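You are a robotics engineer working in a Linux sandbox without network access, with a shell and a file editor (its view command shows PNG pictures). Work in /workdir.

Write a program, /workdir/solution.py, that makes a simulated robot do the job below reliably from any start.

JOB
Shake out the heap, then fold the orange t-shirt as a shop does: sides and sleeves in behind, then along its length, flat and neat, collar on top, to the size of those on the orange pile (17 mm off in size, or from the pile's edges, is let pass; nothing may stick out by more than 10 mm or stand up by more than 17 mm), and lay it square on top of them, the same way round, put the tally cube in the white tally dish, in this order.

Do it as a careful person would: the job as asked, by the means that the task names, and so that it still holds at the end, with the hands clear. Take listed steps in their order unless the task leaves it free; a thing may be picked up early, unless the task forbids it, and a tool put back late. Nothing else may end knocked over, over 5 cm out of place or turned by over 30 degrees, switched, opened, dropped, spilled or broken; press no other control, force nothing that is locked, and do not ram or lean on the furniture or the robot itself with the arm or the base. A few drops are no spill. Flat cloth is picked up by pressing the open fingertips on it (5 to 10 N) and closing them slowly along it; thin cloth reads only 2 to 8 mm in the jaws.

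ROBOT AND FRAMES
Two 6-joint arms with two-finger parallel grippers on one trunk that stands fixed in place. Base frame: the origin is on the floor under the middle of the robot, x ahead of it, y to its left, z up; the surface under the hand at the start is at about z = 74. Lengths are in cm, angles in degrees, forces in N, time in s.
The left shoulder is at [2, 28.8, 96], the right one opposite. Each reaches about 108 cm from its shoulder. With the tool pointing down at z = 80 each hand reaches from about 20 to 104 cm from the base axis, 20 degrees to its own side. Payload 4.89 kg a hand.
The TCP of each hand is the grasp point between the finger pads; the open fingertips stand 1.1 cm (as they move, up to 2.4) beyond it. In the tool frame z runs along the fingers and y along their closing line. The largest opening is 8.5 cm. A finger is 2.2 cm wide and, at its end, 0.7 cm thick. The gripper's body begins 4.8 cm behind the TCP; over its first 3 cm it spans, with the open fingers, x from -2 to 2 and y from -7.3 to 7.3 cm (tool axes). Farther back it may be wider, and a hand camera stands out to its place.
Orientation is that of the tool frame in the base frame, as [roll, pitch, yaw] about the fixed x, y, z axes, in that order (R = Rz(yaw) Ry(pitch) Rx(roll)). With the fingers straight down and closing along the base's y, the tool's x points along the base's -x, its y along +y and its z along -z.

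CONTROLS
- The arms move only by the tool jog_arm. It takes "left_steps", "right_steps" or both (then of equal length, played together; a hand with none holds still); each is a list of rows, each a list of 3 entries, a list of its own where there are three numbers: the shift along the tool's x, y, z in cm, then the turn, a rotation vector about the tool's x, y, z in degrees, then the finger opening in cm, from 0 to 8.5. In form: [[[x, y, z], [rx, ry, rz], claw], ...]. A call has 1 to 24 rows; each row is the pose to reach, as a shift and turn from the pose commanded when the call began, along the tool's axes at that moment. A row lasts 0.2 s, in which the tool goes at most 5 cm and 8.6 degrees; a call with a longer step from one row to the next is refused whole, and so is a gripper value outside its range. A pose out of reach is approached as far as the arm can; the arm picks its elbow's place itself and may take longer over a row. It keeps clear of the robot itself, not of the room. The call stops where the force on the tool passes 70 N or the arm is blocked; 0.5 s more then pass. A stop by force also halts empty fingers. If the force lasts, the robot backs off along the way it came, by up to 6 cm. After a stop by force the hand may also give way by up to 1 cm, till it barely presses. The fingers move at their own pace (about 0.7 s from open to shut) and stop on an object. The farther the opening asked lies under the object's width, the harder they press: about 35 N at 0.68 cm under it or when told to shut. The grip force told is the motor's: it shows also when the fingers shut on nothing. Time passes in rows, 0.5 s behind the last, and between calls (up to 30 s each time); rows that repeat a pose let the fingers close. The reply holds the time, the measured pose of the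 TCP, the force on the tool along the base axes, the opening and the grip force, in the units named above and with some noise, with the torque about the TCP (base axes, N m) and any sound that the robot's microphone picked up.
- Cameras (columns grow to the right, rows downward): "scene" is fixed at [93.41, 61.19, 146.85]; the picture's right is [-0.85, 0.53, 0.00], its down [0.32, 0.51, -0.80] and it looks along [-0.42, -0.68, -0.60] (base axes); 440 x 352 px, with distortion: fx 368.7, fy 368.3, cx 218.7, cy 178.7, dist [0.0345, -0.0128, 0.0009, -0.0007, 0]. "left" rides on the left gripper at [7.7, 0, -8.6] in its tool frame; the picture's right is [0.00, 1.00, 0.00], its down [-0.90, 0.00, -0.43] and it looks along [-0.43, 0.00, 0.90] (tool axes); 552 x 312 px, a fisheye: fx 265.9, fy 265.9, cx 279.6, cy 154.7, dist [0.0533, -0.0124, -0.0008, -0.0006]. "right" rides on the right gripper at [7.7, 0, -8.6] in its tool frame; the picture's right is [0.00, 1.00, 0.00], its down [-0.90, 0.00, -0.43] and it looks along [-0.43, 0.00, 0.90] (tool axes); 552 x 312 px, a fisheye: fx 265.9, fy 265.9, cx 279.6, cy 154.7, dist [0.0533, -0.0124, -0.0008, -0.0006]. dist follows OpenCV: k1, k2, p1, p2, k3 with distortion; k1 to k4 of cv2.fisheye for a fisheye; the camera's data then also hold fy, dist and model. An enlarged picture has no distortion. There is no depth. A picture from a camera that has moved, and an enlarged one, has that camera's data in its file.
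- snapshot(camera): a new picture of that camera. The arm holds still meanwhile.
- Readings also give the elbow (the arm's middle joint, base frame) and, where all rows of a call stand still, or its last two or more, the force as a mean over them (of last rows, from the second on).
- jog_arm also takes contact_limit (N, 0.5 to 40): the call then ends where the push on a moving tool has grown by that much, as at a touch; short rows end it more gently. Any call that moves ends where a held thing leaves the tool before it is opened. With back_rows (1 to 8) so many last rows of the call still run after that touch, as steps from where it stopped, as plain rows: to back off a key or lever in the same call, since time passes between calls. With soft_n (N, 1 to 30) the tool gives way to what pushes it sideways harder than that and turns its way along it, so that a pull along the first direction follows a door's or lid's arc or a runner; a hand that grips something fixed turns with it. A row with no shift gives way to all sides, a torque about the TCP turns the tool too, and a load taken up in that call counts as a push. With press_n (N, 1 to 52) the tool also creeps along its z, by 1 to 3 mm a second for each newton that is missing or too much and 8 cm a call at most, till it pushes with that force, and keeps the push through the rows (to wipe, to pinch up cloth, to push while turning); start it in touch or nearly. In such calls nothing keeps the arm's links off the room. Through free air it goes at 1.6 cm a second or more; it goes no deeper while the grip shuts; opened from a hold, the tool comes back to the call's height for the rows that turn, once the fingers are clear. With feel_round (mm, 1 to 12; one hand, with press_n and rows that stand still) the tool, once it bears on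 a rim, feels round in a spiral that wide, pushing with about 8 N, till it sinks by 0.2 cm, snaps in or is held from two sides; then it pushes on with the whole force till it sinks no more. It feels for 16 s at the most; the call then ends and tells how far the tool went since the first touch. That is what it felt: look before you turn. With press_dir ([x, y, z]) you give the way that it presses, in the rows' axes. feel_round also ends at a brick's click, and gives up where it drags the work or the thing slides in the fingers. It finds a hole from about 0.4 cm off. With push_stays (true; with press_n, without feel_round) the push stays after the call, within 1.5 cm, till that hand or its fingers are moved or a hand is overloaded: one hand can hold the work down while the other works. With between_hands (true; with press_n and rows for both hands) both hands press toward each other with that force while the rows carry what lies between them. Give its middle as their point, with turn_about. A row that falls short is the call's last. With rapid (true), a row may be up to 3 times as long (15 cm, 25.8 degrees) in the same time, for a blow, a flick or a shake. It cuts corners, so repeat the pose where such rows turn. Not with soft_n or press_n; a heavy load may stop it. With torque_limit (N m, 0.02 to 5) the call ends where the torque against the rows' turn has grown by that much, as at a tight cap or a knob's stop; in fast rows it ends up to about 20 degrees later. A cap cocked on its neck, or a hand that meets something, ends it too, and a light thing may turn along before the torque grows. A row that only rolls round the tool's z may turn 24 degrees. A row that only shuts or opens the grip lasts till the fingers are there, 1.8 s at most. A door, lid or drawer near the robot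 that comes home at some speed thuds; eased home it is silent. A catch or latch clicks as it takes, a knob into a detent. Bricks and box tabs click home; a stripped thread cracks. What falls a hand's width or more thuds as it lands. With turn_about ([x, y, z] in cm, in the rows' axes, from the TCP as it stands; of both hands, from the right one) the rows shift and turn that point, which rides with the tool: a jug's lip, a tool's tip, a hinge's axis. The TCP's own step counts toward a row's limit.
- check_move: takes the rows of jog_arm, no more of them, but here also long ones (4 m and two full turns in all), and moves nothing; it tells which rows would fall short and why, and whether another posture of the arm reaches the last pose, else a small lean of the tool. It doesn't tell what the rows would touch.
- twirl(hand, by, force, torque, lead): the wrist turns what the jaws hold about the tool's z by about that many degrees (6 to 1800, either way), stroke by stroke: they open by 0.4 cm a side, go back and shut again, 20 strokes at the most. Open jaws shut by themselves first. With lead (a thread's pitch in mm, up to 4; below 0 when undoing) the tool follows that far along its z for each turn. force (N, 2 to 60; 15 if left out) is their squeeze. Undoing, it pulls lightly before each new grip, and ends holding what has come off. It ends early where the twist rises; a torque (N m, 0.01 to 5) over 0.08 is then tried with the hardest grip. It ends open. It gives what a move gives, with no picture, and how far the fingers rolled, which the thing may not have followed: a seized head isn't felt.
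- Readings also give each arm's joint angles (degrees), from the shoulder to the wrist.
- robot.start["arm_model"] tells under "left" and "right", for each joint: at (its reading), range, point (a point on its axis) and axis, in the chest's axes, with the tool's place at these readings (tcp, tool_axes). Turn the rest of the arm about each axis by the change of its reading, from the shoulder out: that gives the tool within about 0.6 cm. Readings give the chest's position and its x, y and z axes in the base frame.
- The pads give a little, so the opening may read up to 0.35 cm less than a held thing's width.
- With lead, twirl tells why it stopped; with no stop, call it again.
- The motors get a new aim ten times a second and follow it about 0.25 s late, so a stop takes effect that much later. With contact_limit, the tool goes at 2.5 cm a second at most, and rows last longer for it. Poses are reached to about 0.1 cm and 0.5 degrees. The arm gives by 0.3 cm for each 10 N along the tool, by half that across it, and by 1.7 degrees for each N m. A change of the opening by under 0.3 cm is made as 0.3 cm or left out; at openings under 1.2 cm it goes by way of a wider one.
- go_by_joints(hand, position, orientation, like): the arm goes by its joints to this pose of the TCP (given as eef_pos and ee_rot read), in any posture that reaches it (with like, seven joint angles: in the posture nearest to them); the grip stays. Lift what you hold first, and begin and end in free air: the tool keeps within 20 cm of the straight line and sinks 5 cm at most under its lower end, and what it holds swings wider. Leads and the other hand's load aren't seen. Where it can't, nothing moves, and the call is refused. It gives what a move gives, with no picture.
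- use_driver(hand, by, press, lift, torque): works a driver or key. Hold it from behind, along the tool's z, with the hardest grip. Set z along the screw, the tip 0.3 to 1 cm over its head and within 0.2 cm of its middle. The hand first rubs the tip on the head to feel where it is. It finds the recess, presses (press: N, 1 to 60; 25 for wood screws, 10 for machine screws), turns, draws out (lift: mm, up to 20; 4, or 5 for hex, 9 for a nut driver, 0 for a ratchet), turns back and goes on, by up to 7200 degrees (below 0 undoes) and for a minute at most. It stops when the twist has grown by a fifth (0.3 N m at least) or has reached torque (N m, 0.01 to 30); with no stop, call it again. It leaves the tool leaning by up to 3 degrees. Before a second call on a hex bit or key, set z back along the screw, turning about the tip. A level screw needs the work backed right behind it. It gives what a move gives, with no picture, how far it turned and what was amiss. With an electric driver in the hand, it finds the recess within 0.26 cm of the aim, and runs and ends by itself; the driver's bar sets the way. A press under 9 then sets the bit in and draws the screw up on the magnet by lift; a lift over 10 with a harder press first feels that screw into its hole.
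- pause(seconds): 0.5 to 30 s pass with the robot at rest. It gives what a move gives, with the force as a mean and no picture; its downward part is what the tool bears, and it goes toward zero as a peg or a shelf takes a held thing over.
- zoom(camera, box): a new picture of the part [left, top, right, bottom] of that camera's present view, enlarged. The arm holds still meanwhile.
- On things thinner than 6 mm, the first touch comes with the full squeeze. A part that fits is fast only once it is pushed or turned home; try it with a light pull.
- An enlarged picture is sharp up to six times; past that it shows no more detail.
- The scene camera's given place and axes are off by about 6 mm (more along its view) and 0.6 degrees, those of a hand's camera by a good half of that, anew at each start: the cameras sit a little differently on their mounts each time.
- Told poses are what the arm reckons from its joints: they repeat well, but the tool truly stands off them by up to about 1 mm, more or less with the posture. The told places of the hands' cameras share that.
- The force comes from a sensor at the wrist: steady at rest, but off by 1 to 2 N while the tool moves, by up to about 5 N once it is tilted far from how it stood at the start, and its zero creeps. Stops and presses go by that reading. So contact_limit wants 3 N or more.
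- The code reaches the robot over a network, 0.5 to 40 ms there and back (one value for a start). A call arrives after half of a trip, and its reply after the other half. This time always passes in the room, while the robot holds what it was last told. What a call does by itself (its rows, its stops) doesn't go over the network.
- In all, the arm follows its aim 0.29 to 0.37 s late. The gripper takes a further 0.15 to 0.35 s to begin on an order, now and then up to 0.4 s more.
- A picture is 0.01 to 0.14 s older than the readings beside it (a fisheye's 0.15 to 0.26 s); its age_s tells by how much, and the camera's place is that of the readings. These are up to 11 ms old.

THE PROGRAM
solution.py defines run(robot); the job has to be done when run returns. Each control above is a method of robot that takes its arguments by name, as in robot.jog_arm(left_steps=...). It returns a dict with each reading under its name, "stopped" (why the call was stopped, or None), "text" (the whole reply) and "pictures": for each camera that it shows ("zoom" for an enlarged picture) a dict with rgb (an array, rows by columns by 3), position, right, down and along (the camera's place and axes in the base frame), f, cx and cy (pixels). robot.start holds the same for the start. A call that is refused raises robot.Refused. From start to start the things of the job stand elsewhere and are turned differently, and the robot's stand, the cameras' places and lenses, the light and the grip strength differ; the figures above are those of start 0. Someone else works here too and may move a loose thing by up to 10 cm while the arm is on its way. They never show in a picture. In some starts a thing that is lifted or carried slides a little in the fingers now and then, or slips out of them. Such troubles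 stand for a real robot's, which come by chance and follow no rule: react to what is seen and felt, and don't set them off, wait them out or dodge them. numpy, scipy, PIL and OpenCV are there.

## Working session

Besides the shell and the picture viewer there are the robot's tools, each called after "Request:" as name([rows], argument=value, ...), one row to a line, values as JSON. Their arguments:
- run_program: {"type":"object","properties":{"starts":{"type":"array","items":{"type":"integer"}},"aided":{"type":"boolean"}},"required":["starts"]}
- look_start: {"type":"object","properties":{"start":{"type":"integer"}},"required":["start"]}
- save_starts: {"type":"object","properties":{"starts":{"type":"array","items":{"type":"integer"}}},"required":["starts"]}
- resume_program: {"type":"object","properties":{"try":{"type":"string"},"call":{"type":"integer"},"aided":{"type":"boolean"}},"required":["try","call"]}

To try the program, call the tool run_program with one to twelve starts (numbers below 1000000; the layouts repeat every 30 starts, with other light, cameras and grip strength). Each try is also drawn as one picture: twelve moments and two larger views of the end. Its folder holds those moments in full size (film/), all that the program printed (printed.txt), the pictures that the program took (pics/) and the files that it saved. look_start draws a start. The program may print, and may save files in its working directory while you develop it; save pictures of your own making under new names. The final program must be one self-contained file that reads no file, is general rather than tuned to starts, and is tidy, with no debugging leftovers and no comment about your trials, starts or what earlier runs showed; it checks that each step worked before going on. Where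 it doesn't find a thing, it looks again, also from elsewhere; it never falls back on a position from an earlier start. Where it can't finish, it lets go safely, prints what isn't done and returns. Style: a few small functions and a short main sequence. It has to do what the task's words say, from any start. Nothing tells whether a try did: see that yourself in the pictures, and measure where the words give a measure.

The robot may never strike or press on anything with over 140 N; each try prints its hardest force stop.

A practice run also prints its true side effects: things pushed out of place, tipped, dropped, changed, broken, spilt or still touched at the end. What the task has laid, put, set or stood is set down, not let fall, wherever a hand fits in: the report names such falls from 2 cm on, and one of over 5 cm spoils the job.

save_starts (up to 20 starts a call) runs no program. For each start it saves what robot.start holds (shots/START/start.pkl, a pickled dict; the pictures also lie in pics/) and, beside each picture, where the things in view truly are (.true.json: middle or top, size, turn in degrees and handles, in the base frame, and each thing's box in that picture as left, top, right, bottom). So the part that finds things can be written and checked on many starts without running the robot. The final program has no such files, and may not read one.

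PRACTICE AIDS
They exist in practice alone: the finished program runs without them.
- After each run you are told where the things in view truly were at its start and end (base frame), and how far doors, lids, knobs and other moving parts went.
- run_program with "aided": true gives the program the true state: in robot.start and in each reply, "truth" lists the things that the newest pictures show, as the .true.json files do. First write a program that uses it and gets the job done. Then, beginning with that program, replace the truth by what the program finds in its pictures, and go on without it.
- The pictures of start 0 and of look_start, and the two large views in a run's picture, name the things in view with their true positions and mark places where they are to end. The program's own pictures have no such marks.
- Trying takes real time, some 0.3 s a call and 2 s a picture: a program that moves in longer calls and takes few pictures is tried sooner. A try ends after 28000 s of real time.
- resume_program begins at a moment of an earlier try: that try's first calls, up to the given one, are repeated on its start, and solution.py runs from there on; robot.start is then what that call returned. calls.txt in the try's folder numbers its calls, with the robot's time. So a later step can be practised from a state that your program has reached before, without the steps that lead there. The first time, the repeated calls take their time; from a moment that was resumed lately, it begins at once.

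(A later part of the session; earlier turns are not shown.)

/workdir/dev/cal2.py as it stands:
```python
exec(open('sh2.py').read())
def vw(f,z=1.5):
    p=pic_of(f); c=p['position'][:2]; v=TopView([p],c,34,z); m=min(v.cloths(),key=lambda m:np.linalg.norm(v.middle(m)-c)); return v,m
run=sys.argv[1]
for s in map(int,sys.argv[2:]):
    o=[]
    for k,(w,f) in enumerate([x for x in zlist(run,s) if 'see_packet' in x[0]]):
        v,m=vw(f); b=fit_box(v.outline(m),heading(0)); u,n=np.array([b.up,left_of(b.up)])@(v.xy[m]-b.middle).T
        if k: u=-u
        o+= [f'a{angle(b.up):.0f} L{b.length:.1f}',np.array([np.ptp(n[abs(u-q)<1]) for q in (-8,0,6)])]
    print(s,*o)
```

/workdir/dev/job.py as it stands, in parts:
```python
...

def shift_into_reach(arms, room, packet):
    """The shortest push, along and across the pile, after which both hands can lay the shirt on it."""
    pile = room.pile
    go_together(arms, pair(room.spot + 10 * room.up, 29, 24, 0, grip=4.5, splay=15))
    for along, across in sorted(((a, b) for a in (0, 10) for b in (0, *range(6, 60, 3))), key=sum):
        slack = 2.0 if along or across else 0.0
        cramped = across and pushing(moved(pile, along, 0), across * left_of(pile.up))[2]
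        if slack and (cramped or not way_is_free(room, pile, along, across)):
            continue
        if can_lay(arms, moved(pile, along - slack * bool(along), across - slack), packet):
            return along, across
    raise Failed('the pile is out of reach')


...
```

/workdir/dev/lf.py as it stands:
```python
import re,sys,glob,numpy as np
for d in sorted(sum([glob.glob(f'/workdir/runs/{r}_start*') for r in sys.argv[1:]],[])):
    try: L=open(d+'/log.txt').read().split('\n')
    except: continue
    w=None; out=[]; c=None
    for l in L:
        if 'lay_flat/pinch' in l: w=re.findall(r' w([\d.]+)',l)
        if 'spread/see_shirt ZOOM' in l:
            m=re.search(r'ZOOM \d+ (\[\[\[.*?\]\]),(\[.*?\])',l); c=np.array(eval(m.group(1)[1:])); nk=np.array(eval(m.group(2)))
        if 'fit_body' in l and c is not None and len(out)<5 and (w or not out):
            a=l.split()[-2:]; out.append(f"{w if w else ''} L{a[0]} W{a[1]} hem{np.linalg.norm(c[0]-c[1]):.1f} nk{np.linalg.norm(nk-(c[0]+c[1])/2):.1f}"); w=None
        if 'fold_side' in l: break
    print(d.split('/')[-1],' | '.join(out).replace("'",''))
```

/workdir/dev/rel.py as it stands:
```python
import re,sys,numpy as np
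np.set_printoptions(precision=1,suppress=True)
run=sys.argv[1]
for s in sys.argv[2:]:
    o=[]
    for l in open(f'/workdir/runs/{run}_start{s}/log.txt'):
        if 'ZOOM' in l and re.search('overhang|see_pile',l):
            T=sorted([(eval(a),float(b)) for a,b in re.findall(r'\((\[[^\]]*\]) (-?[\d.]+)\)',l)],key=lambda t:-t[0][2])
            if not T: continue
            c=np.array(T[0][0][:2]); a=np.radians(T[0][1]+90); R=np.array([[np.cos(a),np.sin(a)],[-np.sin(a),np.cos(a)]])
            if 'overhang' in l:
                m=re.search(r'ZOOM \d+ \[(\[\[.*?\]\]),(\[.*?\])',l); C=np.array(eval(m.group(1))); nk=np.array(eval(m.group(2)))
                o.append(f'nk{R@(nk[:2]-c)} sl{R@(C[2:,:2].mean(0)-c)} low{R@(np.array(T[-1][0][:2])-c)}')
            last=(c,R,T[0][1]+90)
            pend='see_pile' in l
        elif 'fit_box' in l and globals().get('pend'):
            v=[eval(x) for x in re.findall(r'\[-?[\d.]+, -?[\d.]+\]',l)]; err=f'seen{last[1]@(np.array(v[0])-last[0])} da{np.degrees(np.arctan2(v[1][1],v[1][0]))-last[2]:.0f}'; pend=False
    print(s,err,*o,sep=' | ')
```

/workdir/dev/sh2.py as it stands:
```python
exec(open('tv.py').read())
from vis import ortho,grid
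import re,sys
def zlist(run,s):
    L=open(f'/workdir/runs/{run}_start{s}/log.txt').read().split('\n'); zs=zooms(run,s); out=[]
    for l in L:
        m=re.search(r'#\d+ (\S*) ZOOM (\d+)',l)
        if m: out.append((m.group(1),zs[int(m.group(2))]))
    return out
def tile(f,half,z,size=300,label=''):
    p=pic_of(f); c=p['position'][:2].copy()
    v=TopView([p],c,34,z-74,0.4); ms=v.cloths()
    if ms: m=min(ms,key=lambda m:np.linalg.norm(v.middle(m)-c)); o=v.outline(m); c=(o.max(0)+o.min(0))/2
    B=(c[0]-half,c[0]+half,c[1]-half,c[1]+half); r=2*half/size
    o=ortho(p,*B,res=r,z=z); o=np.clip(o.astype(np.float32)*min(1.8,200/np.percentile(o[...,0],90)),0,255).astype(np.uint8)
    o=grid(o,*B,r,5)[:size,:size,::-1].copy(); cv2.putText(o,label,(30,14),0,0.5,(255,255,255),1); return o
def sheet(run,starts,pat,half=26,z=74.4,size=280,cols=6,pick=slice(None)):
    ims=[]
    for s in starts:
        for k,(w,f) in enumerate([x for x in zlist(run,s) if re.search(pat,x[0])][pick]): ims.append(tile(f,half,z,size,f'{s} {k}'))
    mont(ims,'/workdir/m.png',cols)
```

Request:
run_program(starts=[3,9,10,13,15,16,17,21,23,24,26,28], aided=true)

```text
start 3: the program ran to its end; ended at 284 s after 129 calls; force stops 0; side effects: none; picture: runs/021_start3/film.png
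truly, at the start (base frame, cm): orange t-shirt middle [63.4, 9.8, 77.2], its own corners (two of the hem, then the upper outer ends) [[71.3, 10.5, 74.1], [64.1, 9.4, 74.1], [58.2, 19.5, 74.1], [69.1, 2.2, 74.1]], the middle of its top edge [55.0, 11.7, 74.5], 20% lying open; tally cube middle [62.5, 39.8, 75.2], turned 75.0 degrees; white tally dish top [87.1, -53.8, 74.3], turned 20.0 degrees; folded orange t-shirt middle [61.4, -40.3, 77.1], turned -85.0 degrees; folded orange t-shirt middle [62.6, -39.5, 75.0], turned -87.0 degrees
truly, at the end (base frame, cm): orange t-shirt middle [61.3, -40.7, 79.6], its own corners (two of the hem, then the upper outer ends) [[69.0, -33.3, 79.1], [70.3, -42.7, 78.9], [65.5, -48.1, 79.4], [62.0, -38.9, 78.9]], the middle of its top edge [72.3, -39.8, 78.3], 27% lying open; tally cube middle [87.2, -54.2, 75.9], turned 80.0 degrees; white tally dish top [87.1, -53.8, 74.3], turned 20.0 degrees; white tally dish middle [87.1, -53.8, 75.7], turned 20.0 degrees; folded orange t-shirt middle [61.4, -40.3, 77.1], turned -85.0 degrees; folded orange t-shirt middle [62.6, -39.5, 75.0], turned -87.0 degrees

start 9: the program ran to its end; ended at 287 s after 130 calls; force stops 0; side effects: none; picture: runs/021_start9/film.png
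truly, at the start (base frame, cm): orange t-shirt middle [60.3, 12.9, 77.2], its own corners (two of the hem, then the upper outer ends) [[68.2, 11.9, 74.1], [60.9, 12.4, 74.1], [57.4, 23.6, 74.1], [64.2, 4.3, 74.1]], the middle of its top edge [52.6, 16.8, 74.5], 21% lying open; tally cube middle [52.4, 50.4, 75.2], turned 69.0 degrees; white tally dish top [76.1, -46.5, 74.3], turned -3.0 degrees; folded orange t-shirt middle [57.3, -25.0, 77.1], turned -105.0 degrees; folded orange t-shirt middle [58.3, -24.9, 75.0], turned -108.0 degrees
truly, at the end (base frame, cm): orange t-shirt middle [56.0, -24.8, 79.4], its own corners (two of the hem, then the upper outer ends) [[66.1, -22.5, 78.7], [63.4, -31.9, 78.6], [58.7, -31.1, 79.1], [57.8, -22.3, 78.9]], the middle of its top edge [67.3, -27.9, 78.3], 28% lying open; tally cube middle [76.1, -46.8, 75.9], turned 72.0 degrees; white tally dish top [76.1, -46.5, 74.3], turned -3.0 degrees; white tally dish middle [76.1, -46.5, 75.7], turned -3.0 degrees; folded orange t-shirt middle [57.3, -25.0, 77.1], turned -105.0 degrees; folded orange t-shirt middle [58.3, -24.9, 75.0], turned -108.0 degrees

start 10: the program ran to its end; ended at 300 s after 136 calls; force stops 0; side effects: none; picture: runs/021_start10/film.png
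truly, at the start (base frame, cm): orange t-shirt middle [70.5, -6.1, 77.2], its own corners (two of the hem, then the upper outer ends) [[77.5, -2.4, 74.1], [71.3, -6.1, 74.1], [62.0, 0.9, 74.1], [78.7, -10.8, 74.1]], the middle of its top edge [62.0, -7.5, 74.5], 20% lying open; tally cube middle [60.5, 30.6, 75.2], turned 66.0 degrees; white tally dish top [88.0, -59.0, 74.3], turned -1.0 degrees; folded orange t-shirt middle [64.0, -48.0, 77.1], turned -95.0 degrees; folded orange t-shirt middle [65.0, -48.2, 75.0], turned -98.0 degrees; white tally dish middle [88.0, -59.0, 75.7], turned -1.0 degrees
truly, at the end (base frame, cm): orange t-shirt middle [62.8, -48.2, 79.5], its own corners (two of the hem, then the upper outer ends) [[72.6, -44.9, 79.4], [69.5, -52.7, 78.4], [65.2, -56.3, 79.5], [63.7, -45.2, 79.2]], the middle of its top edge [74.5, -48.6, 78.3], 28% lying open; tally cube middle [88.3, -58.9, 75.9], turned 64.0 degrees; white tally dish top [88.0, -59.0, 74.3], turned -1.0 degrees; white tally dish middle [88.0, -59.0, 75.7], turned -1.0 degrees; folded orange t-shirt middle [64.2, -48.3, 77.1], turned -93.0 degrees; folded orange t-shirt middle [65.1, -48.7, 75.0], turned -95.0 degrees

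start 13: the program ran to its end; ended at 375 s after 174 calls; force stops 0; side effects: none; picture: runs/021_start13/film.png
truly, at the start (base frame, cm): orange t-shirt middle [70.1, 59.1, 77.2], its own corners (two of the hem, then the upper outer ends) [[77.9, 57.6, 74.1], [70.6, 58.6, 74.1], [67.6, 69.9, 74.1], [73.6, 50.3, 74.1]], the middle of its top edge [62.5, 63.3, 74.5], 21% lying open; tally cube middle [64.1, 88.3, 75.2], turned 99.0 degrees; white tally dish top [84.1, -9.0, 74.3], turned 17.0 degrees; folded orange t-shirt middle [71.6, 12.3, 77.1], turned -90.0 degrees; folded orange t-shirt middle [72.6, 12.6, 75.0], turned -93.0 degrees
truly, at the end (base frame, cm): orange t-shirt middle [66.7, 13.2, 79.5], its own corners (two of the hem, then the upper outer ends) [[75.8, 18.0, 79.1], [72.1, 10.9, 78.4], [72.3, 8.4, 79.2], [66.9, 16.8, 79.0]], the middle of its top edge [78.9, 16.7, 78.3], 29% lying open; tally cube middle [84.0, -8.8, 75.9], turned 170.0 degrees; white tally dish top [84.1, -9.0, 74.3], turned 17.0 degrees; white tally dish middle [84.1, -9.0, 75.7], turned 17.0 degrees; folded orange t-shirt middle [69.2, 13.2, 77.1], turned -79.0 degrees; folded orange t-shirt middle [69.9, 14.1, 75.0], turned -82.0 degrees

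start 15: the program ran to its end; ended at 301 s after 137 calls; force stops 0; side effects: none; picture: runs/021_start15/film.png
truly, at the start (base frame, cm): orange t-shirt middle [68.3, 1.6, 77.2], its own corners (two of the hem, then the upper outer ends) [[76.0, -0.4, 74.1], [68.8, 1.1, 74.1], [66.7, 12.6, 74.1], [71.1, -7.4, 74.1]], the middle of its top edge [61.1, 6.4, 74.5], 21% lying open; tally cube middle [59.0, 30.0, 75.2], turned 55.0 degrees; white tally dish top [87.8, -67.9, 74.3], turned 1.0 degrees; folded orange t-shirt middle [68.0, -46.9, 77.1], turned -81.0 degrees; folded orange t-shirt middle [69.1, -45.8, 75.0], turned -83.0 degrees; white tally dish middle [87.8, -67.9, 75.7], turned 1.0 degrees
truly, at the end (base frame, cm): orange t-shirt middle [67.3, -47.7, 79.5], its own corners (two of the hem, then the upper outer ends) [[75.0, -40.9, 79.1], [76.3, -51.1, 78.6], [72.4, -51.0, 79.6], [68.5, -43.0, 79.8]], the middle of its top edge [79.0, -44.9, 78.3], 29% lying open; tally cube middle [87.7, -68.3, 75.9], turned 56.0 degrees; white tally dish top [87.8, -67.9, 74.3], turned 1.0 degrees; white tally dish middle [87.8, -67.9, 75.7], turned 1.0 degrees; folded orange t-shirt middle [67.9, -46.9, 77.1], turned -77.0 degrees; folded orange t-shirt middle [69.0, -46.2, 75.0], turned -79.0 degrees

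start 16: the program ran to its end; ended at 279 s after 132 calls; force stops 0; side effects: none; picture: runs/021_start16/film.png
truly, at the start (base frame, cm): orange t-shirt middle [66.3, 13.0, 77.2], its own corners (two of the hem, then the upper outer ends) [[74.1, 14.1, 74.1], [67.0, 12.7, 74.1], [60.6, 22.5, 74.1], [72.3, 5.8, 74.1]], the middle of its top edge [57.8, 14.7, 74.5], 20% lying open; tally cube middle [70.3, 40.0, 75.2], turned 108.0 degrees; white tally dish top [90.1, -51.1, 74.3], turned -10.0 degrees; folded orange t-shirt middle [72.1, -30.6, 77.1], turned -84.0 degrees; folded orange t-shirt middle [73.2, -29.7, 75.0], turned -86.0 degrees
truly, at the end (base frame, cm): orange t-shirt middle [71.4, -30.7, 79.4], its own corners (two of the hem, then the upper outer ends) [[80.6, -24.7, 79.5], [82.3, -33.7, 78.9], [73.3, -35.6, 79.6], [69.8, -29.3, 79.6]], the middle of its top edge [82.5, -30.4, 78.5], 27% lying open; tally cube middle [90.5, -51.3, 75.9], turned 109.0 degrees; white tally dish top [90.1, -51.1, 74.3], turned -10.0 degrees; white tally dish middle [90.1, -51.1, 75.7], turned -10.0 degrees; folded orange t-shirt middle [72.1, -30.6, 77.1], turned -84.0 degrees; folded orange t-shirt middle [73.2, -29.7, 75.0], turned -86.0 degrees

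start 17: the program ran to its end; ended at 293 s after 131 calls; force stops 0; side effects: none; picture: runs/021_start17/film.png
truly, at the start (base frame, cm): orange t-shirt middle [54.7, 37.4, 77.2], its own corners (two of the hem, then the upper outer ends) [[61.7, 41.2, 74.1], [55.5, 37.4, 74.1], [46.1, 44.4, 74.1], [62.9, 32.7, 74.1]], the middle of its top edge [46.2, 36.0, 74.5], 20% lying open; tally cube middle [44.6, 62.0, 75.2], turned 68.0 degrees; white tally dish top [72.2, -32.9, 74.3], turned -17.0 degrees; folded orange t-shirt middle [58.0, -11.0, 77.1], turned -110.0 degrees; folded orange t-shirt middle [58.9, -10.7, 75.0], turned -113.0 degrees
truly, at the end (base frame, cm): orange t-shirt middle [55.5, -10.2, 79.4], its own corners (two of the hem, then the upper outer ends) [[65.3, -10.7, 78.7], [60.6, -16.9, 79.1], [54.3, -18.0, 80.0], [59.8, -12.3, 78.9]], the middle of its top edge [67.2, -14.1, 78.3], 29% lying open; tally cube middle [72.3, -32.8, 75.9], turned 66.0 degrees; white tally dish top [72.2, -32.9, 74.3], turned -17.0 degrees; white tally dish middle [72.2, -32.9, 75.7], turned -17.0 degrees; folded orange t-shirt middle [58.0, -11.0, 77.1], turned -110.0 degrees; folded orange t-shirt middle [58.9, -10.7, 75.0], turned -113.0 degrees

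start 21: the program ran to its end; ended at 274 s after 131 calls; force stops 0; side effects: none; picture: runs/021_start21/film.png
truly, at the start (base frame, cm): orange t-shirt middle [68.2, 13.5, 77.2], its own corners (two of the hem, then the upper outer ends) [[76.1, 13.3, 74.1], [68.9, 13.1, 74.1], [64.2, 23.8, 74.1], [73.0, 5.4, 74.1]], the middle of its top edge [60.1, 16.5, 74.5], 21% lying open; tally cube middle [68.8, 41.1, 75.2], turned 74.0 degrees; white tally dish top [91.3, -49.5, 74.3], turned 16.0 degrees; folded orange t-shirt middle [67.7, -34.8, 77.1], turned -84.0 degrees; folded orange t-shirt middle [68.9, -33.9, 75.0], turned -86.0 degrees
truly, at the end (base frame, cm): orange t-shirt middle [66.6, -35.1, 79.6], its own corners (two of the hem, then the upper outer ends) [[76.4, -30.8, 78.7], [73.2, -38.0, 79.4], [69.8, -42.9, 79.5], [67.1, -30.9, 79.1]], the middle of its top edge [78.1, -34.0, 78.3], 27% lying open; tally cube middle [92.1, -49.2, 75.9], turned 76.0 degrees; white tally dish top [91.3, -49.5, 74.3], turned 16.0 degrees; white tally dish middle [91.3, -49.5, 75.7], turned 16.0 degrees; folded orange t-shirt middle [67.7, -34.8, 77.1], turned -84.0 degrees; folded orange t-shirt middle [68.9, -33.9, 75.0], turned -86.0 degrees

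start 23: the program ran to its end; ended at 280 s after 127 calls; force stops 0; side effects: none; picture: runs/021_start23/film.png
truly, at the start (base frame, cm): orange t-shirt middle [72.6, 12.3, 77.2], its own corners (two of the hem, then the upper outer ends) [[80.2, 14.8, 74.1], [73.4, 12.1, 74.1], [65.4, 20.6, 74.1], [79.9, 6.3, 74.1]], the middle of its top edge [64.0, 12.4, 74.5], 20% lying open; tally cube middle [59.0, 38.4, 75.2], turned 82.0 degrees; white tally dish top [85.9, -48.4, 74.3], turned 8.0 degrees; folded orange t-shirt middle [60.7, -35.2, 77.1], turned -96.0 degrees; folded orange t-shirt middle [61.6, -35.5, 75.0], turned -99.0 degrees
truly, at the end (base frame, cm): orange t-shirt middle [58.9, -34.7, 79.4], its own corners (two of the hem, then the upper outer ends) [[69.2, -32.7, 79.0], [69.0, -40.4, 78.7], [59.0, -40.2, 79.4], [58.4, -34.6, 79.4]], the middle of its top edge [69.9, -34.5, 79.1], 26% lying open; tally cube middle [86.4, -48.2, 75.9], turned 82.0 degrees; white tally dish top [85.9, -48.4, 74.3], turned 8.0 degrees; white tally dish middle [85.9, -48.4, 75.7], turned 8.0 degrees; folded orange t-shirt middle [60.7, -35.2, 77.1], turned -96.0 degrees; folded orange t-shirt middle [61.6, -35.5, 75.0], turned -99.0 degrees

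start 24: the program ran to its end; ended at 277 s after 126 calls; force stops 0; side effects: none; picture: runs/021_start24/film.png
truly, at the start (base frame, cm): orange t-shirt middle [67.7, -17.1, 77.2], its own corners (two of the hem, then the upper outer ends) [[75.5, -18.9, 74.1], [68.3, -17.7, 74.1], [65.8, -6.2, 74.1], [70.8, -26.0, 74.1]], the middle of its top edge [60.4, -12.6, 74.5], 21% lying open; tally cube middle [60.6, 20.0, 75.2], turned 65.0 degrees; white tally dish top [81.2, -77.7, 74.3], turned -20.0 degrees; folded orange t-shirt middle [66.9, -54.3, 77.1], turned -102.0 degrees; folded orange t-shirt middle [67.9, -54.4, 75.0], turned -105.0 degrees
truly, at the end (base frame, cm): orange t-shirt middle [66.9, -54.2, 79.4], its own corners (two of the hem, then the upper outer ends) [[77.2, -52.3, 79.1], [76.0, -60.4, 78.7], [68.6, -59.2, 79.5], [66.5, -50.4, 79.3]], the middle of its top edge [77.9, -56.2, 78.3], 28% lying open; tally cube middle [81.6, -77.8, 75.9], turned 63.0 degrees; white tally dish top [81.2, -77.7, 74.3], turned -20.0 degrees; white tally dish middle [81.2, -77.7, 75.7], turned -20.0 degrees; folded orange t-shirt middle [68.3, -54.4, 77.1], turned -100.0 degrees; folded orange t-shirt middle [69.1, -55.2, 75.0], turned -102.0 degrees

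start 26: the program ran to its end; ended at 260 s after 145 calls; force stops 1, the hardest at 70 N; side effects: child tee pile was pushed out of place; picture: runs/021_start26/film.png
truly, at the start (base frame, cm): orange t-shirt middle [40.2, -28.3, 77.2], its own corners (two of the hem, then the upper outer ends) [[47.3, -24.7, 74.1], [41.0, -28.3, 74.1], [31.8, -21.1, 74.1], [48.3, -33.2, 74.1]], the middle of its top edge [31.6, -29.5, 74.5], 20% lying open; tally cube middle [33.9, 0.2, 75.2], turned 61.0 degrees; white tally dish top [63.7, -93.3, 74.3], turned -14.0 degrees; folded orange t-shirt middle [34.5, -77.4, 77.1], turned -86.0 degrees; folded orange t-shirt middle [35.7, -76.7, 75.0], turned -88.0 degrees
truly, at the end (base frame, cm): orange t-shirt middle [34.3, -30.5, 79.6], its own corners (two of the hem, then the upper outer ends) [[42.7, -24.7, 78.8], [43.9, -32.5, 78.6], [39.0, -35.6, 79.7], [34.7, -26.4, 79.7]], the middle of its top edge [44.9, -27.3, 78.3], 26% lying open; tally cube middle [33.9, 0.2, 75.2], turned 61.0 degrees; white tally dish top [63.7, -93.3, 74.3], turned -14.0 degrees; folded orange t-shirt middle [35.5, -29.8, 77.1], turned -78.0 degrees; folded orange t-shirt middle [34.8, -29.5, 75.0], turned -77.0 degrees
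Not finished: the pile does not slide

start 28: the program ran to its end; ended at 306 s after 138 calls; force stops 0; side effects: none; picture: runs/021_start28/film.png
truly, at the start (base frame, cm): orange t-shirt middle [51.9, 22.2, 77.2], its own corners (two of the hem, then the upper outer ends) [[59.7, 23.6, 74.1], [52.6, 21.9, 74.1], [45.8, 31.5, 74.1], [58.3, 15.2, 74.1]], the middle of its top edge [43.3, 23.5, 74.5], 21% lying open; tally cube middle [42.1, 50.3, 75.2], turned 66.0 degrees; white tally dish top [66.4, -47.6, 74.3], turned -3.0 degrees; folded orange t-shirt middle [44.8, -26.0, 77.1], turned -90.0 degrees; folded orange t-shirt middle [45.8, -25.7, 75.0], turned -93.0 degrees
truly, at the end (base frame, cm): orange t-shirt middle [42.8, -25.8, 79.5], its own corners (two of the hem, then the upper outer ends) [[53.1, -22.2, 78.6], [49.5, -28.9, 79.7], [47.1, -30.4, 79.5], [42.6, -24.6, 79.1]], the middle of its top edge [53.8, -23.5, 78.4], 27% lying open; tally cube middle [66.2, -47.6, 75.9], turned 74.0 degrees; white tally dish top [66.4, -47.6, 74.3], turned -3.0 degrees; white tally dish middle [66.4, -47.6, 75.7], turned -3.0 degrees; folded orange t-shirt middle [44.8, -26.0, 77.1], turned -90.0 degrees; folded orange t-shirt middle [45.8, -25.7, 75.0], turned -93.0 degrees
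```

```bash
cd /workdir/dev; S="3 9 10 13 15 16 17 21 23 24 26 28"; python3 lf.py 021 | sed 's/L3[0-9].*nk[12][0-9].[0-9] |//' ; python3 cal2.py 021 $S; python3 rel.py 021 $S | cut -c1-120; for s in $S; do echo $s $(grep -E "= (shift_into|overhang)" ../runs/021_start$s/log.txt | sed 's/.*= //; s/shift_into_reach//' | tr '\n' ';') $(grep "stack/pinch" ../runs/021_start$s/log.txt | grep -oE " w[0-9.]+" | grep -v w4 | tr -d '\n'); done; python3 ev.py 021 $S; grep -E "push" ../runs/021_start26/log.txt | cut -c1-250
```

```text
021_start10   [0.32, 0.35] L43.39 W32.1 hem31.3 nk42.2
021_start13   [0.24, 0.15] L43.64 W32.97 hem31.4 nk42.3
021_start15   [0.28, 0.31] L44.13 W32.25 hem31.1 nk42.0
021_start16   [0.32, 0.35] L42.57 W32.41 hem31.3 nk42.1
021_start17  L29.89 W31.82 hem30.3 nk15.4 | [0.15, 0.15] L44.1 W32.41 hem31.1 nk41.6
021_start21   [0.25, 0.2] L44.8 W33.02 hem31.4 nk41.7
021_start23   [0.24, 0.33] L43.64 W32.86 hem31.9 nk41.6
021_start24   [0.27, 0.34] L43.41 W32.56 hem32.0 nk41.9
021_start26   [0.29, 0.35] L42.72 W31.96 hem31.3 nk41.7
021_start28   [0.16, 0.19] L44.64 W32.72 hem31.6 nk42.2
021_start3   [0.36, 0.36] L42.58 W31.81 hem31.3 nk41.2
021_start9   [0.27, 0.33] L43.97 W32.56 hem31.9 nk42.1
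3 a-1 L21.4 [17.9 17.7 17.6] a1 L20.8 [17.6 17.4 17.4]
9 a2 L21.6 [18.  17.9 17.7] a6 L21.2 [17.4 17.9 17.5]
10 a-2 L21.0 [18.9 18.3 18.2] a0 L20.8 [18.2 18.  18. ]
13 a6 L22.6 [17.8 17.9 17.7] a8 L21.5 [17.5 18.  17.8]
15 a3 L21.6 [18.3 19.  19.4] a5 L21.3 [17.6 17.9 18.1]
16 a1 L21.5 [18.9 18.  18.2] a2 L20.8 [18.1 18.  17.6]
17 a-3 L22.1 [18.7 18.6 18.6] a-2 L21.7 [17.9 18.6 18.8]
21 a3 L21.7 [18.7 19.  18.2] a5 L21.9 [18.  19.1 17.8]
23 a3 L21.9 [17.8 17.9 17.9] a4 L21.9 [17.3 17.6 17.6]
24 a-2 L21.2 [17.9 18.1 18.6] a-2 L20.8 [17.3 17.9 17.9]
26 a-1 L21.3 [17.  17.1 17. ] a6 L20.7 [16.5 17.5 17.3]
3 | seen[ 0.1 -0.3] da0 | nk[10.9 -0.5] sl[ 2.1 -3.4] low[1.3 0.7]
9 | seen[0.3 0.1] da-1 | nk[10.4 -0.2] sl[ 1.4 -1.4] low[0.9 0.4]
10 | seen[-0.1  0.4] da2 | nk[10.2  0. ] sl[ 0.3 -2.5] low[ 1. -0.] | nk[10.3  0.2] sl[ 0.4 -2.4] low[ 0.9 -0.4]
13 | seen[-1.3  0.7] da3 | nk[10.1  1.3] sl[ 0.4 -0.9] low[ 0.7 -0.1] | nk[10.2  1.5] sl[ 0.3 -0.7] low[0.8 0.6]
15 | seen[ 0.  -0.5] da1 | nk[11.2 -0.6] sl[ 2.5 -0.7] low[1.3 0.7] | nk[11.3 -0.5] sl[ 2.5 -0.7] low[1.2 0.4]
16 | seen[ 0.5 -0.1] da-0 | nk[10.4 -0.9] sl[-0.7 -1.8] low[1.2 0.8]
17 | seen[-0.2  0.1] da0 | nk[9.7 0.2] sl[ 0.5 -4.2] low[0.7 0.6]
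21 | seen[0.6 0.2] da0 | nk[10.4 -0.3] sl[ 0.5 -2.2] low[1.3 0.8]
23 | seen[0.3 0.5] da-0 | nk[9.1 1.7] sl[-1.8 -2.4] low[ 0.9 -0.2]
24 | seen[-0.1 -0.2] da-2 | nk[ 9.8 -0.1] sl[-0.7 -0.6] low[ 1.  -0.5] | nk[ 9.8 -0.1] sl[-0.7 -0.5] low[ 0.9 -0.6]
26 | seen[-0.   0.1] da1 | nk[9.7 0.5] sl[ 1.2 -1.3] low[-0.6  0.4]
28 | seen[-0.3  0.6] da-1 | nk[9.  2.5] sl[ 0.1 -1.5] low[1.  0.3]
3 0 0; 0 0;overhang 0.83; w0.6 w0.55
9 0 0; 0 0;overhang 1.25; w0.84 w0.63
10 0 12; 0 12; 0 0;overhang 1.19;overhang 0.68; w0.77 w0.83
13 0 0; 0 0;overhang 2.32;overhang 0.35; w0.68 w0.68
15 0 6; 0 6; 0 0;overhang 1.63;overhang 0.66; w0.53 w0.56
16 0 0; 0 0;overhang 0.98; w0.81 w0.64
17 0 0; 0 0;overhang 2.44; w0.65 w0.72
21 0 0; 0 0;overhang 1.0; w0.59 w0.67
23 0 0; 0 0;overhang 1.25; w0.81 w0.72
24 0 27; 0 27; 0 0;overhang 1.7;overhang 0.65; w0.8 w0.72
26 10 45; 10 45; 0 6; 0 0;overhang 0.59; w0.72 w0.61
28 0 0; 0 0;overhang 1.83; w0.64 w0.7
[1468] #71 fold_and_stack/stack/bring_pile_into_reach/move_pile/push t 169.4 l [38.0, 10.0, 24.9, -45.1, -0.3, 0.3] F[0.0, -0.4, -0.1] w3.97 r [20.1, -78.4, 4.5, 4.9, 19.4, 1.5] F[-0.3, 1.5, -0.3] w8.51 
[1471] #72 fold_and_stack/stack/bring_pile_into_reach/move_pile/push t 170.9 r [32.9, -77.3, 0.4, 4.9, 19.2, 1.9] F[-7.9, 0.3, 10.2] w8.67 
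[1473] #73 fold_and_stack/stack/bring_pile_into_reach/move_pile/push t 172.3 r [28.2, -77.7, 14.3, 4.7, 19.6, 1.4] F[0.2, 0.6, -1.8] w8.51 
[1484] #76 fold_and_stack/stack/bring_pile_into_reach/move_pile/push t 179.6 l [38.0, 9.9, 24.9, -45.1, -0.3, 0.3] F[-0.5, -0.1, -0.2] w3.97 r [47.1, -88.0, 4.2, 100.9, -4.1, 19.7] F[-1.4, 0.1, 0.1] w8.51 
[1491] #77 fold_and_stack/stack/bring_pile_into_reach/move_pile/push t 182.8 r [37.8, -40.9, -0.0, 100.8, -4.0, 19.4] F[-0.4, -2.3, 2.8] w8.51 
[1493] #78 fold_and_stack/stack/bring_pile_into_reach/move_pile/push t 184.3 r [38.9, -45.8, 14.3, 100.7, -3.9, 19.5] F[-0.1, -0.2, -0.4] w8.51 
[1509] #82 fold_and_stack/stack/bring_pile_into_reach/move_pile/push t 195.6 l [38.0, 9.9, 24.9, -45.3, -0.4, 0.2] F[-0.5, -0.3, -0.1] w3.97 r [38.5, -43.9, 4.3, 102.6, -4.9, 19.4] F[-1.8, -0.4, -0.1] w8.51 
[1512] #83 fold_and_stack/stack/bring_pile_into_reach/move_pile/push t 196.9 r [36.5, -35.1, 0.0, 102.6, -4.9, 19.3] F[-0.6, -2.4, 2.8] w8.51 
[1514] #84 fold_and_stack/stack/bring_pile_into_reach/move_pile/push t 198.3 r [37.7, -40.0, 14.2, 102.6, -4.8, 19.4] F[-0.9, 0.1, -1.3] w8.51 
[1919] #109 put_pile_back/push t 256.0 l [38.0, 27.0, 25.0, -45.2, -0.4, 0.1] F[-0.6, 0.1, 0.1] w4.0 r [33.4, -12.9, 4.3, -75.7, 4.6, -19.4] F[-0.5, 0.2, -0.6] w8.51 
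[1930] #110 put_pile_back/push t 257.4 r [35.2, -19.8, 0.1, -75.8, 4.5, -19.2] F[0.2, 0.9, -0.6] w8.51 STOP stopped in row 5 (right hand): the force on the tool passed its limit at 70 N (the readings are from after the stop); the commanded pose is no
[1934] #111 put_pile_back/push t 259.0 r [34.0, -15.0, 14.1, -75.8, 4.4, -19.1] F[-0.4, 0.4, -1.7] w8.51 Traceback (most recent call last):
  File "/workdir/dev/cal2.py", line 8, in <module>
    v,m=vw(f); b=fit_box(v.outline(m),heading(0)); u,n=np.array([b.up,left_of(b.up)])@(v.xy[m]-b.middle).T
        ~~^^^
  File "/workdir/dev/cal2.py", line 3, in vw
    p=pic_of(f); c=p['position'][:2]; v=TopView([p],c,34,z); m=min(v.cloths(),key=lambda m:np.linalg.norm(v.middle(m)-c)); return v,m
                                                               ~~~^^^^^^^^^^^^^^^^^^^^^^^^^^^^^^^^^^^^^^^^^^^^^^^^^^^^^^^
ValueError: min() iterable argument is empty
```

View /workdir/m.png

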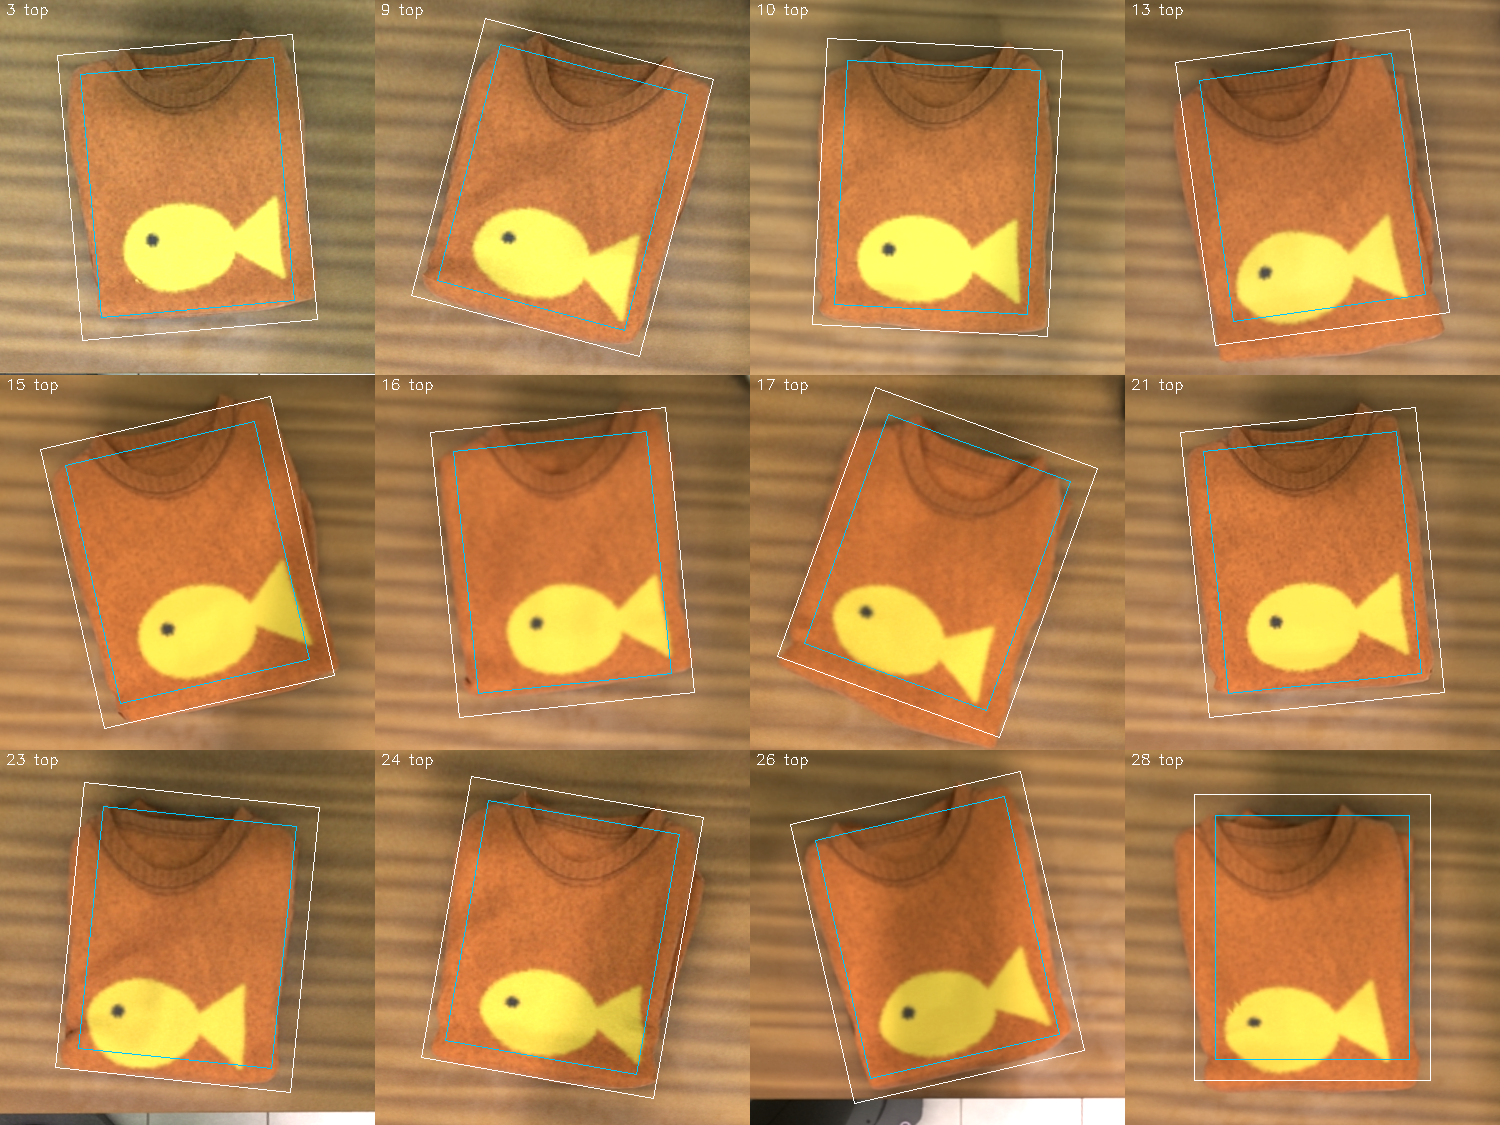

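```bash
cd /workdir; grep -E "push" runs/021_start26/log.txt | tail -2 | cut -c1-700; grep -nE "STOP|NOTE" runs/021_start26/log.txt | cut -c1-300; grep -E "see_(pile|shirt) t" runs/021_start26/log.txt | sed -E 's/.*#([0-9]+).* t [0-9.]+/\1/; s/F\[[^]]*\] w[0-9.]+//g' ; ls runs/021_start26/film; tail -5 runs/021_start26/calls.txt | cut -c1-300
```

```text
[1930] #110 put_pile_back/push t 257.4 r [35.2, -19.8, 0.1, -75.8, 4.5, -19.2] F[0.2, 0.9, -0.6] w8.51 STOP stopped in row 5 (right hand): the force on the tool passed its limit at 70 N (the readings are from after the stop); the commanded pose is now the measured one
[1934] #111 put_pile_back/push t 259.0 r [34.0, -15.0, 14.1, -75.8, 4.4, -19.1] F[-0.4, 0.4, -1.7] w8.51 
65:[1141] #52 fold_and_stack/fold/fold_length/let_go t 122.5 l [76.4, -15.3, 6.1, -89.8, -10.9, -17.6] F[-1.2, -0.9, 2.4] w3.01 r [76.2, -30.8, 5.6, 90.2, -19.8, 10.1] F[-0.7, -0.1, 0.5] w3.01 STOP stopped in row 3 (right hand): the arm was blocked; the commanded pose is now the measured one
134:[1930] #110 put_pile_back/push t 257.4 r [35.2, -19.8, 0.1, -75.8, 4.5, -19.2] F[0.2, 0.9, -0.6] w8.51 STOP stopped in row 5 (right hand): the force on the tool passed its limit at 70 N (the readings are from after the stop); the commanded pose is now the measured one
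4 l [47.7, 10.0, 25.0, -44.9, -0.0, 0.1]  r [43.7, -75.9, 32.0, -0.0, 0.1, 0.0]  
6 l [38.0, 10.1, 24.9, -44.9, -0.0, 0.1]  r [48.3, -28.0, 36.0, -0.0, 0.1, 0.0]  
20 l [41.8, 15.1, 25.0, -45.0, 0.1, 0.0]  r [61.8, -23.0, 36.0, 0.2, 0.0, -0.2]  
29 l [42.8, 15.1, 25.0, -45.0, 0.1, 0.2]  r [62.8, -23.0, 36.0, -0.1, -0.1, -0.1]  
37 l [38.0, 15.1, 25.0, -44.9, 0.1, 0.1]  r [63.2, -23.4, 36.0, 0.3, -0.2, -0.1]  
45 l [47.9, 16.9, 25.0, -45.2, 0.1, 0.1]  r [62.8, -27.2, 36.0, -0.2, -0.0, -0.2]  
53 l [54.0, 14.8, 24.8, -45.0, -0.3, 0.3]  r [74.1, -23.1, 35.9, 0.0, -0.6, -0.1]  
54 l [54.0, 14.8, 24.8, -45.0, -0.3, 0.3]  r [74.1, -23.1, 35.9, 0.1, -0.6, -0.1]  
68 l [38.1, 34.5, 25.0, -45.0, -0.2, 0.4]  r [42.7, -77.1, 32.3, -0.1, -0.4, -0.2]  
74 l [38.0, 9.9, 24.9, -45.1, -0.3, 0.3]  r [52.7, -76.3, 32.2, 0.1, -0.2, -0.2]  
79 l [38.0, 9.9, 24.9, -45.1, -0.3, 0.3]  r [43.9, -31.3, 32.2, 0.1, -0.5, -0.1]  
85 l [38.0, 12.4, 25.0, -45.3, -0.4, 0.2]  r [42.3, -25.6, 32.2, 0.0, -0.7, -0.2]  
88 l [38.8, 34.5, 25.0, -45.3, -0.4, 0.2]  r [58.8, -3.4, 36.0, 0.0, -0.4, 0.0]  
89 l [38.8, 34.5, 25.0, -45.3, -0.4, 0.2]  r [58.8, -3.4, 36.0, 0.1, -0.4, -0.0]  
00_0s.png
01_27s.png
02_41s.png
03_64s.png
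04_83s.png
05_103s.png
06_120s.png
07_147s.png
08_172s.png
09_206s.png
10_230s.png
11_260s.png
141 251.8 s zoom
142 256.0 s jog_arm
143 257.4 s jog_arm
144 259.0 s jog_arm
145 260.2 s jog_arm
```

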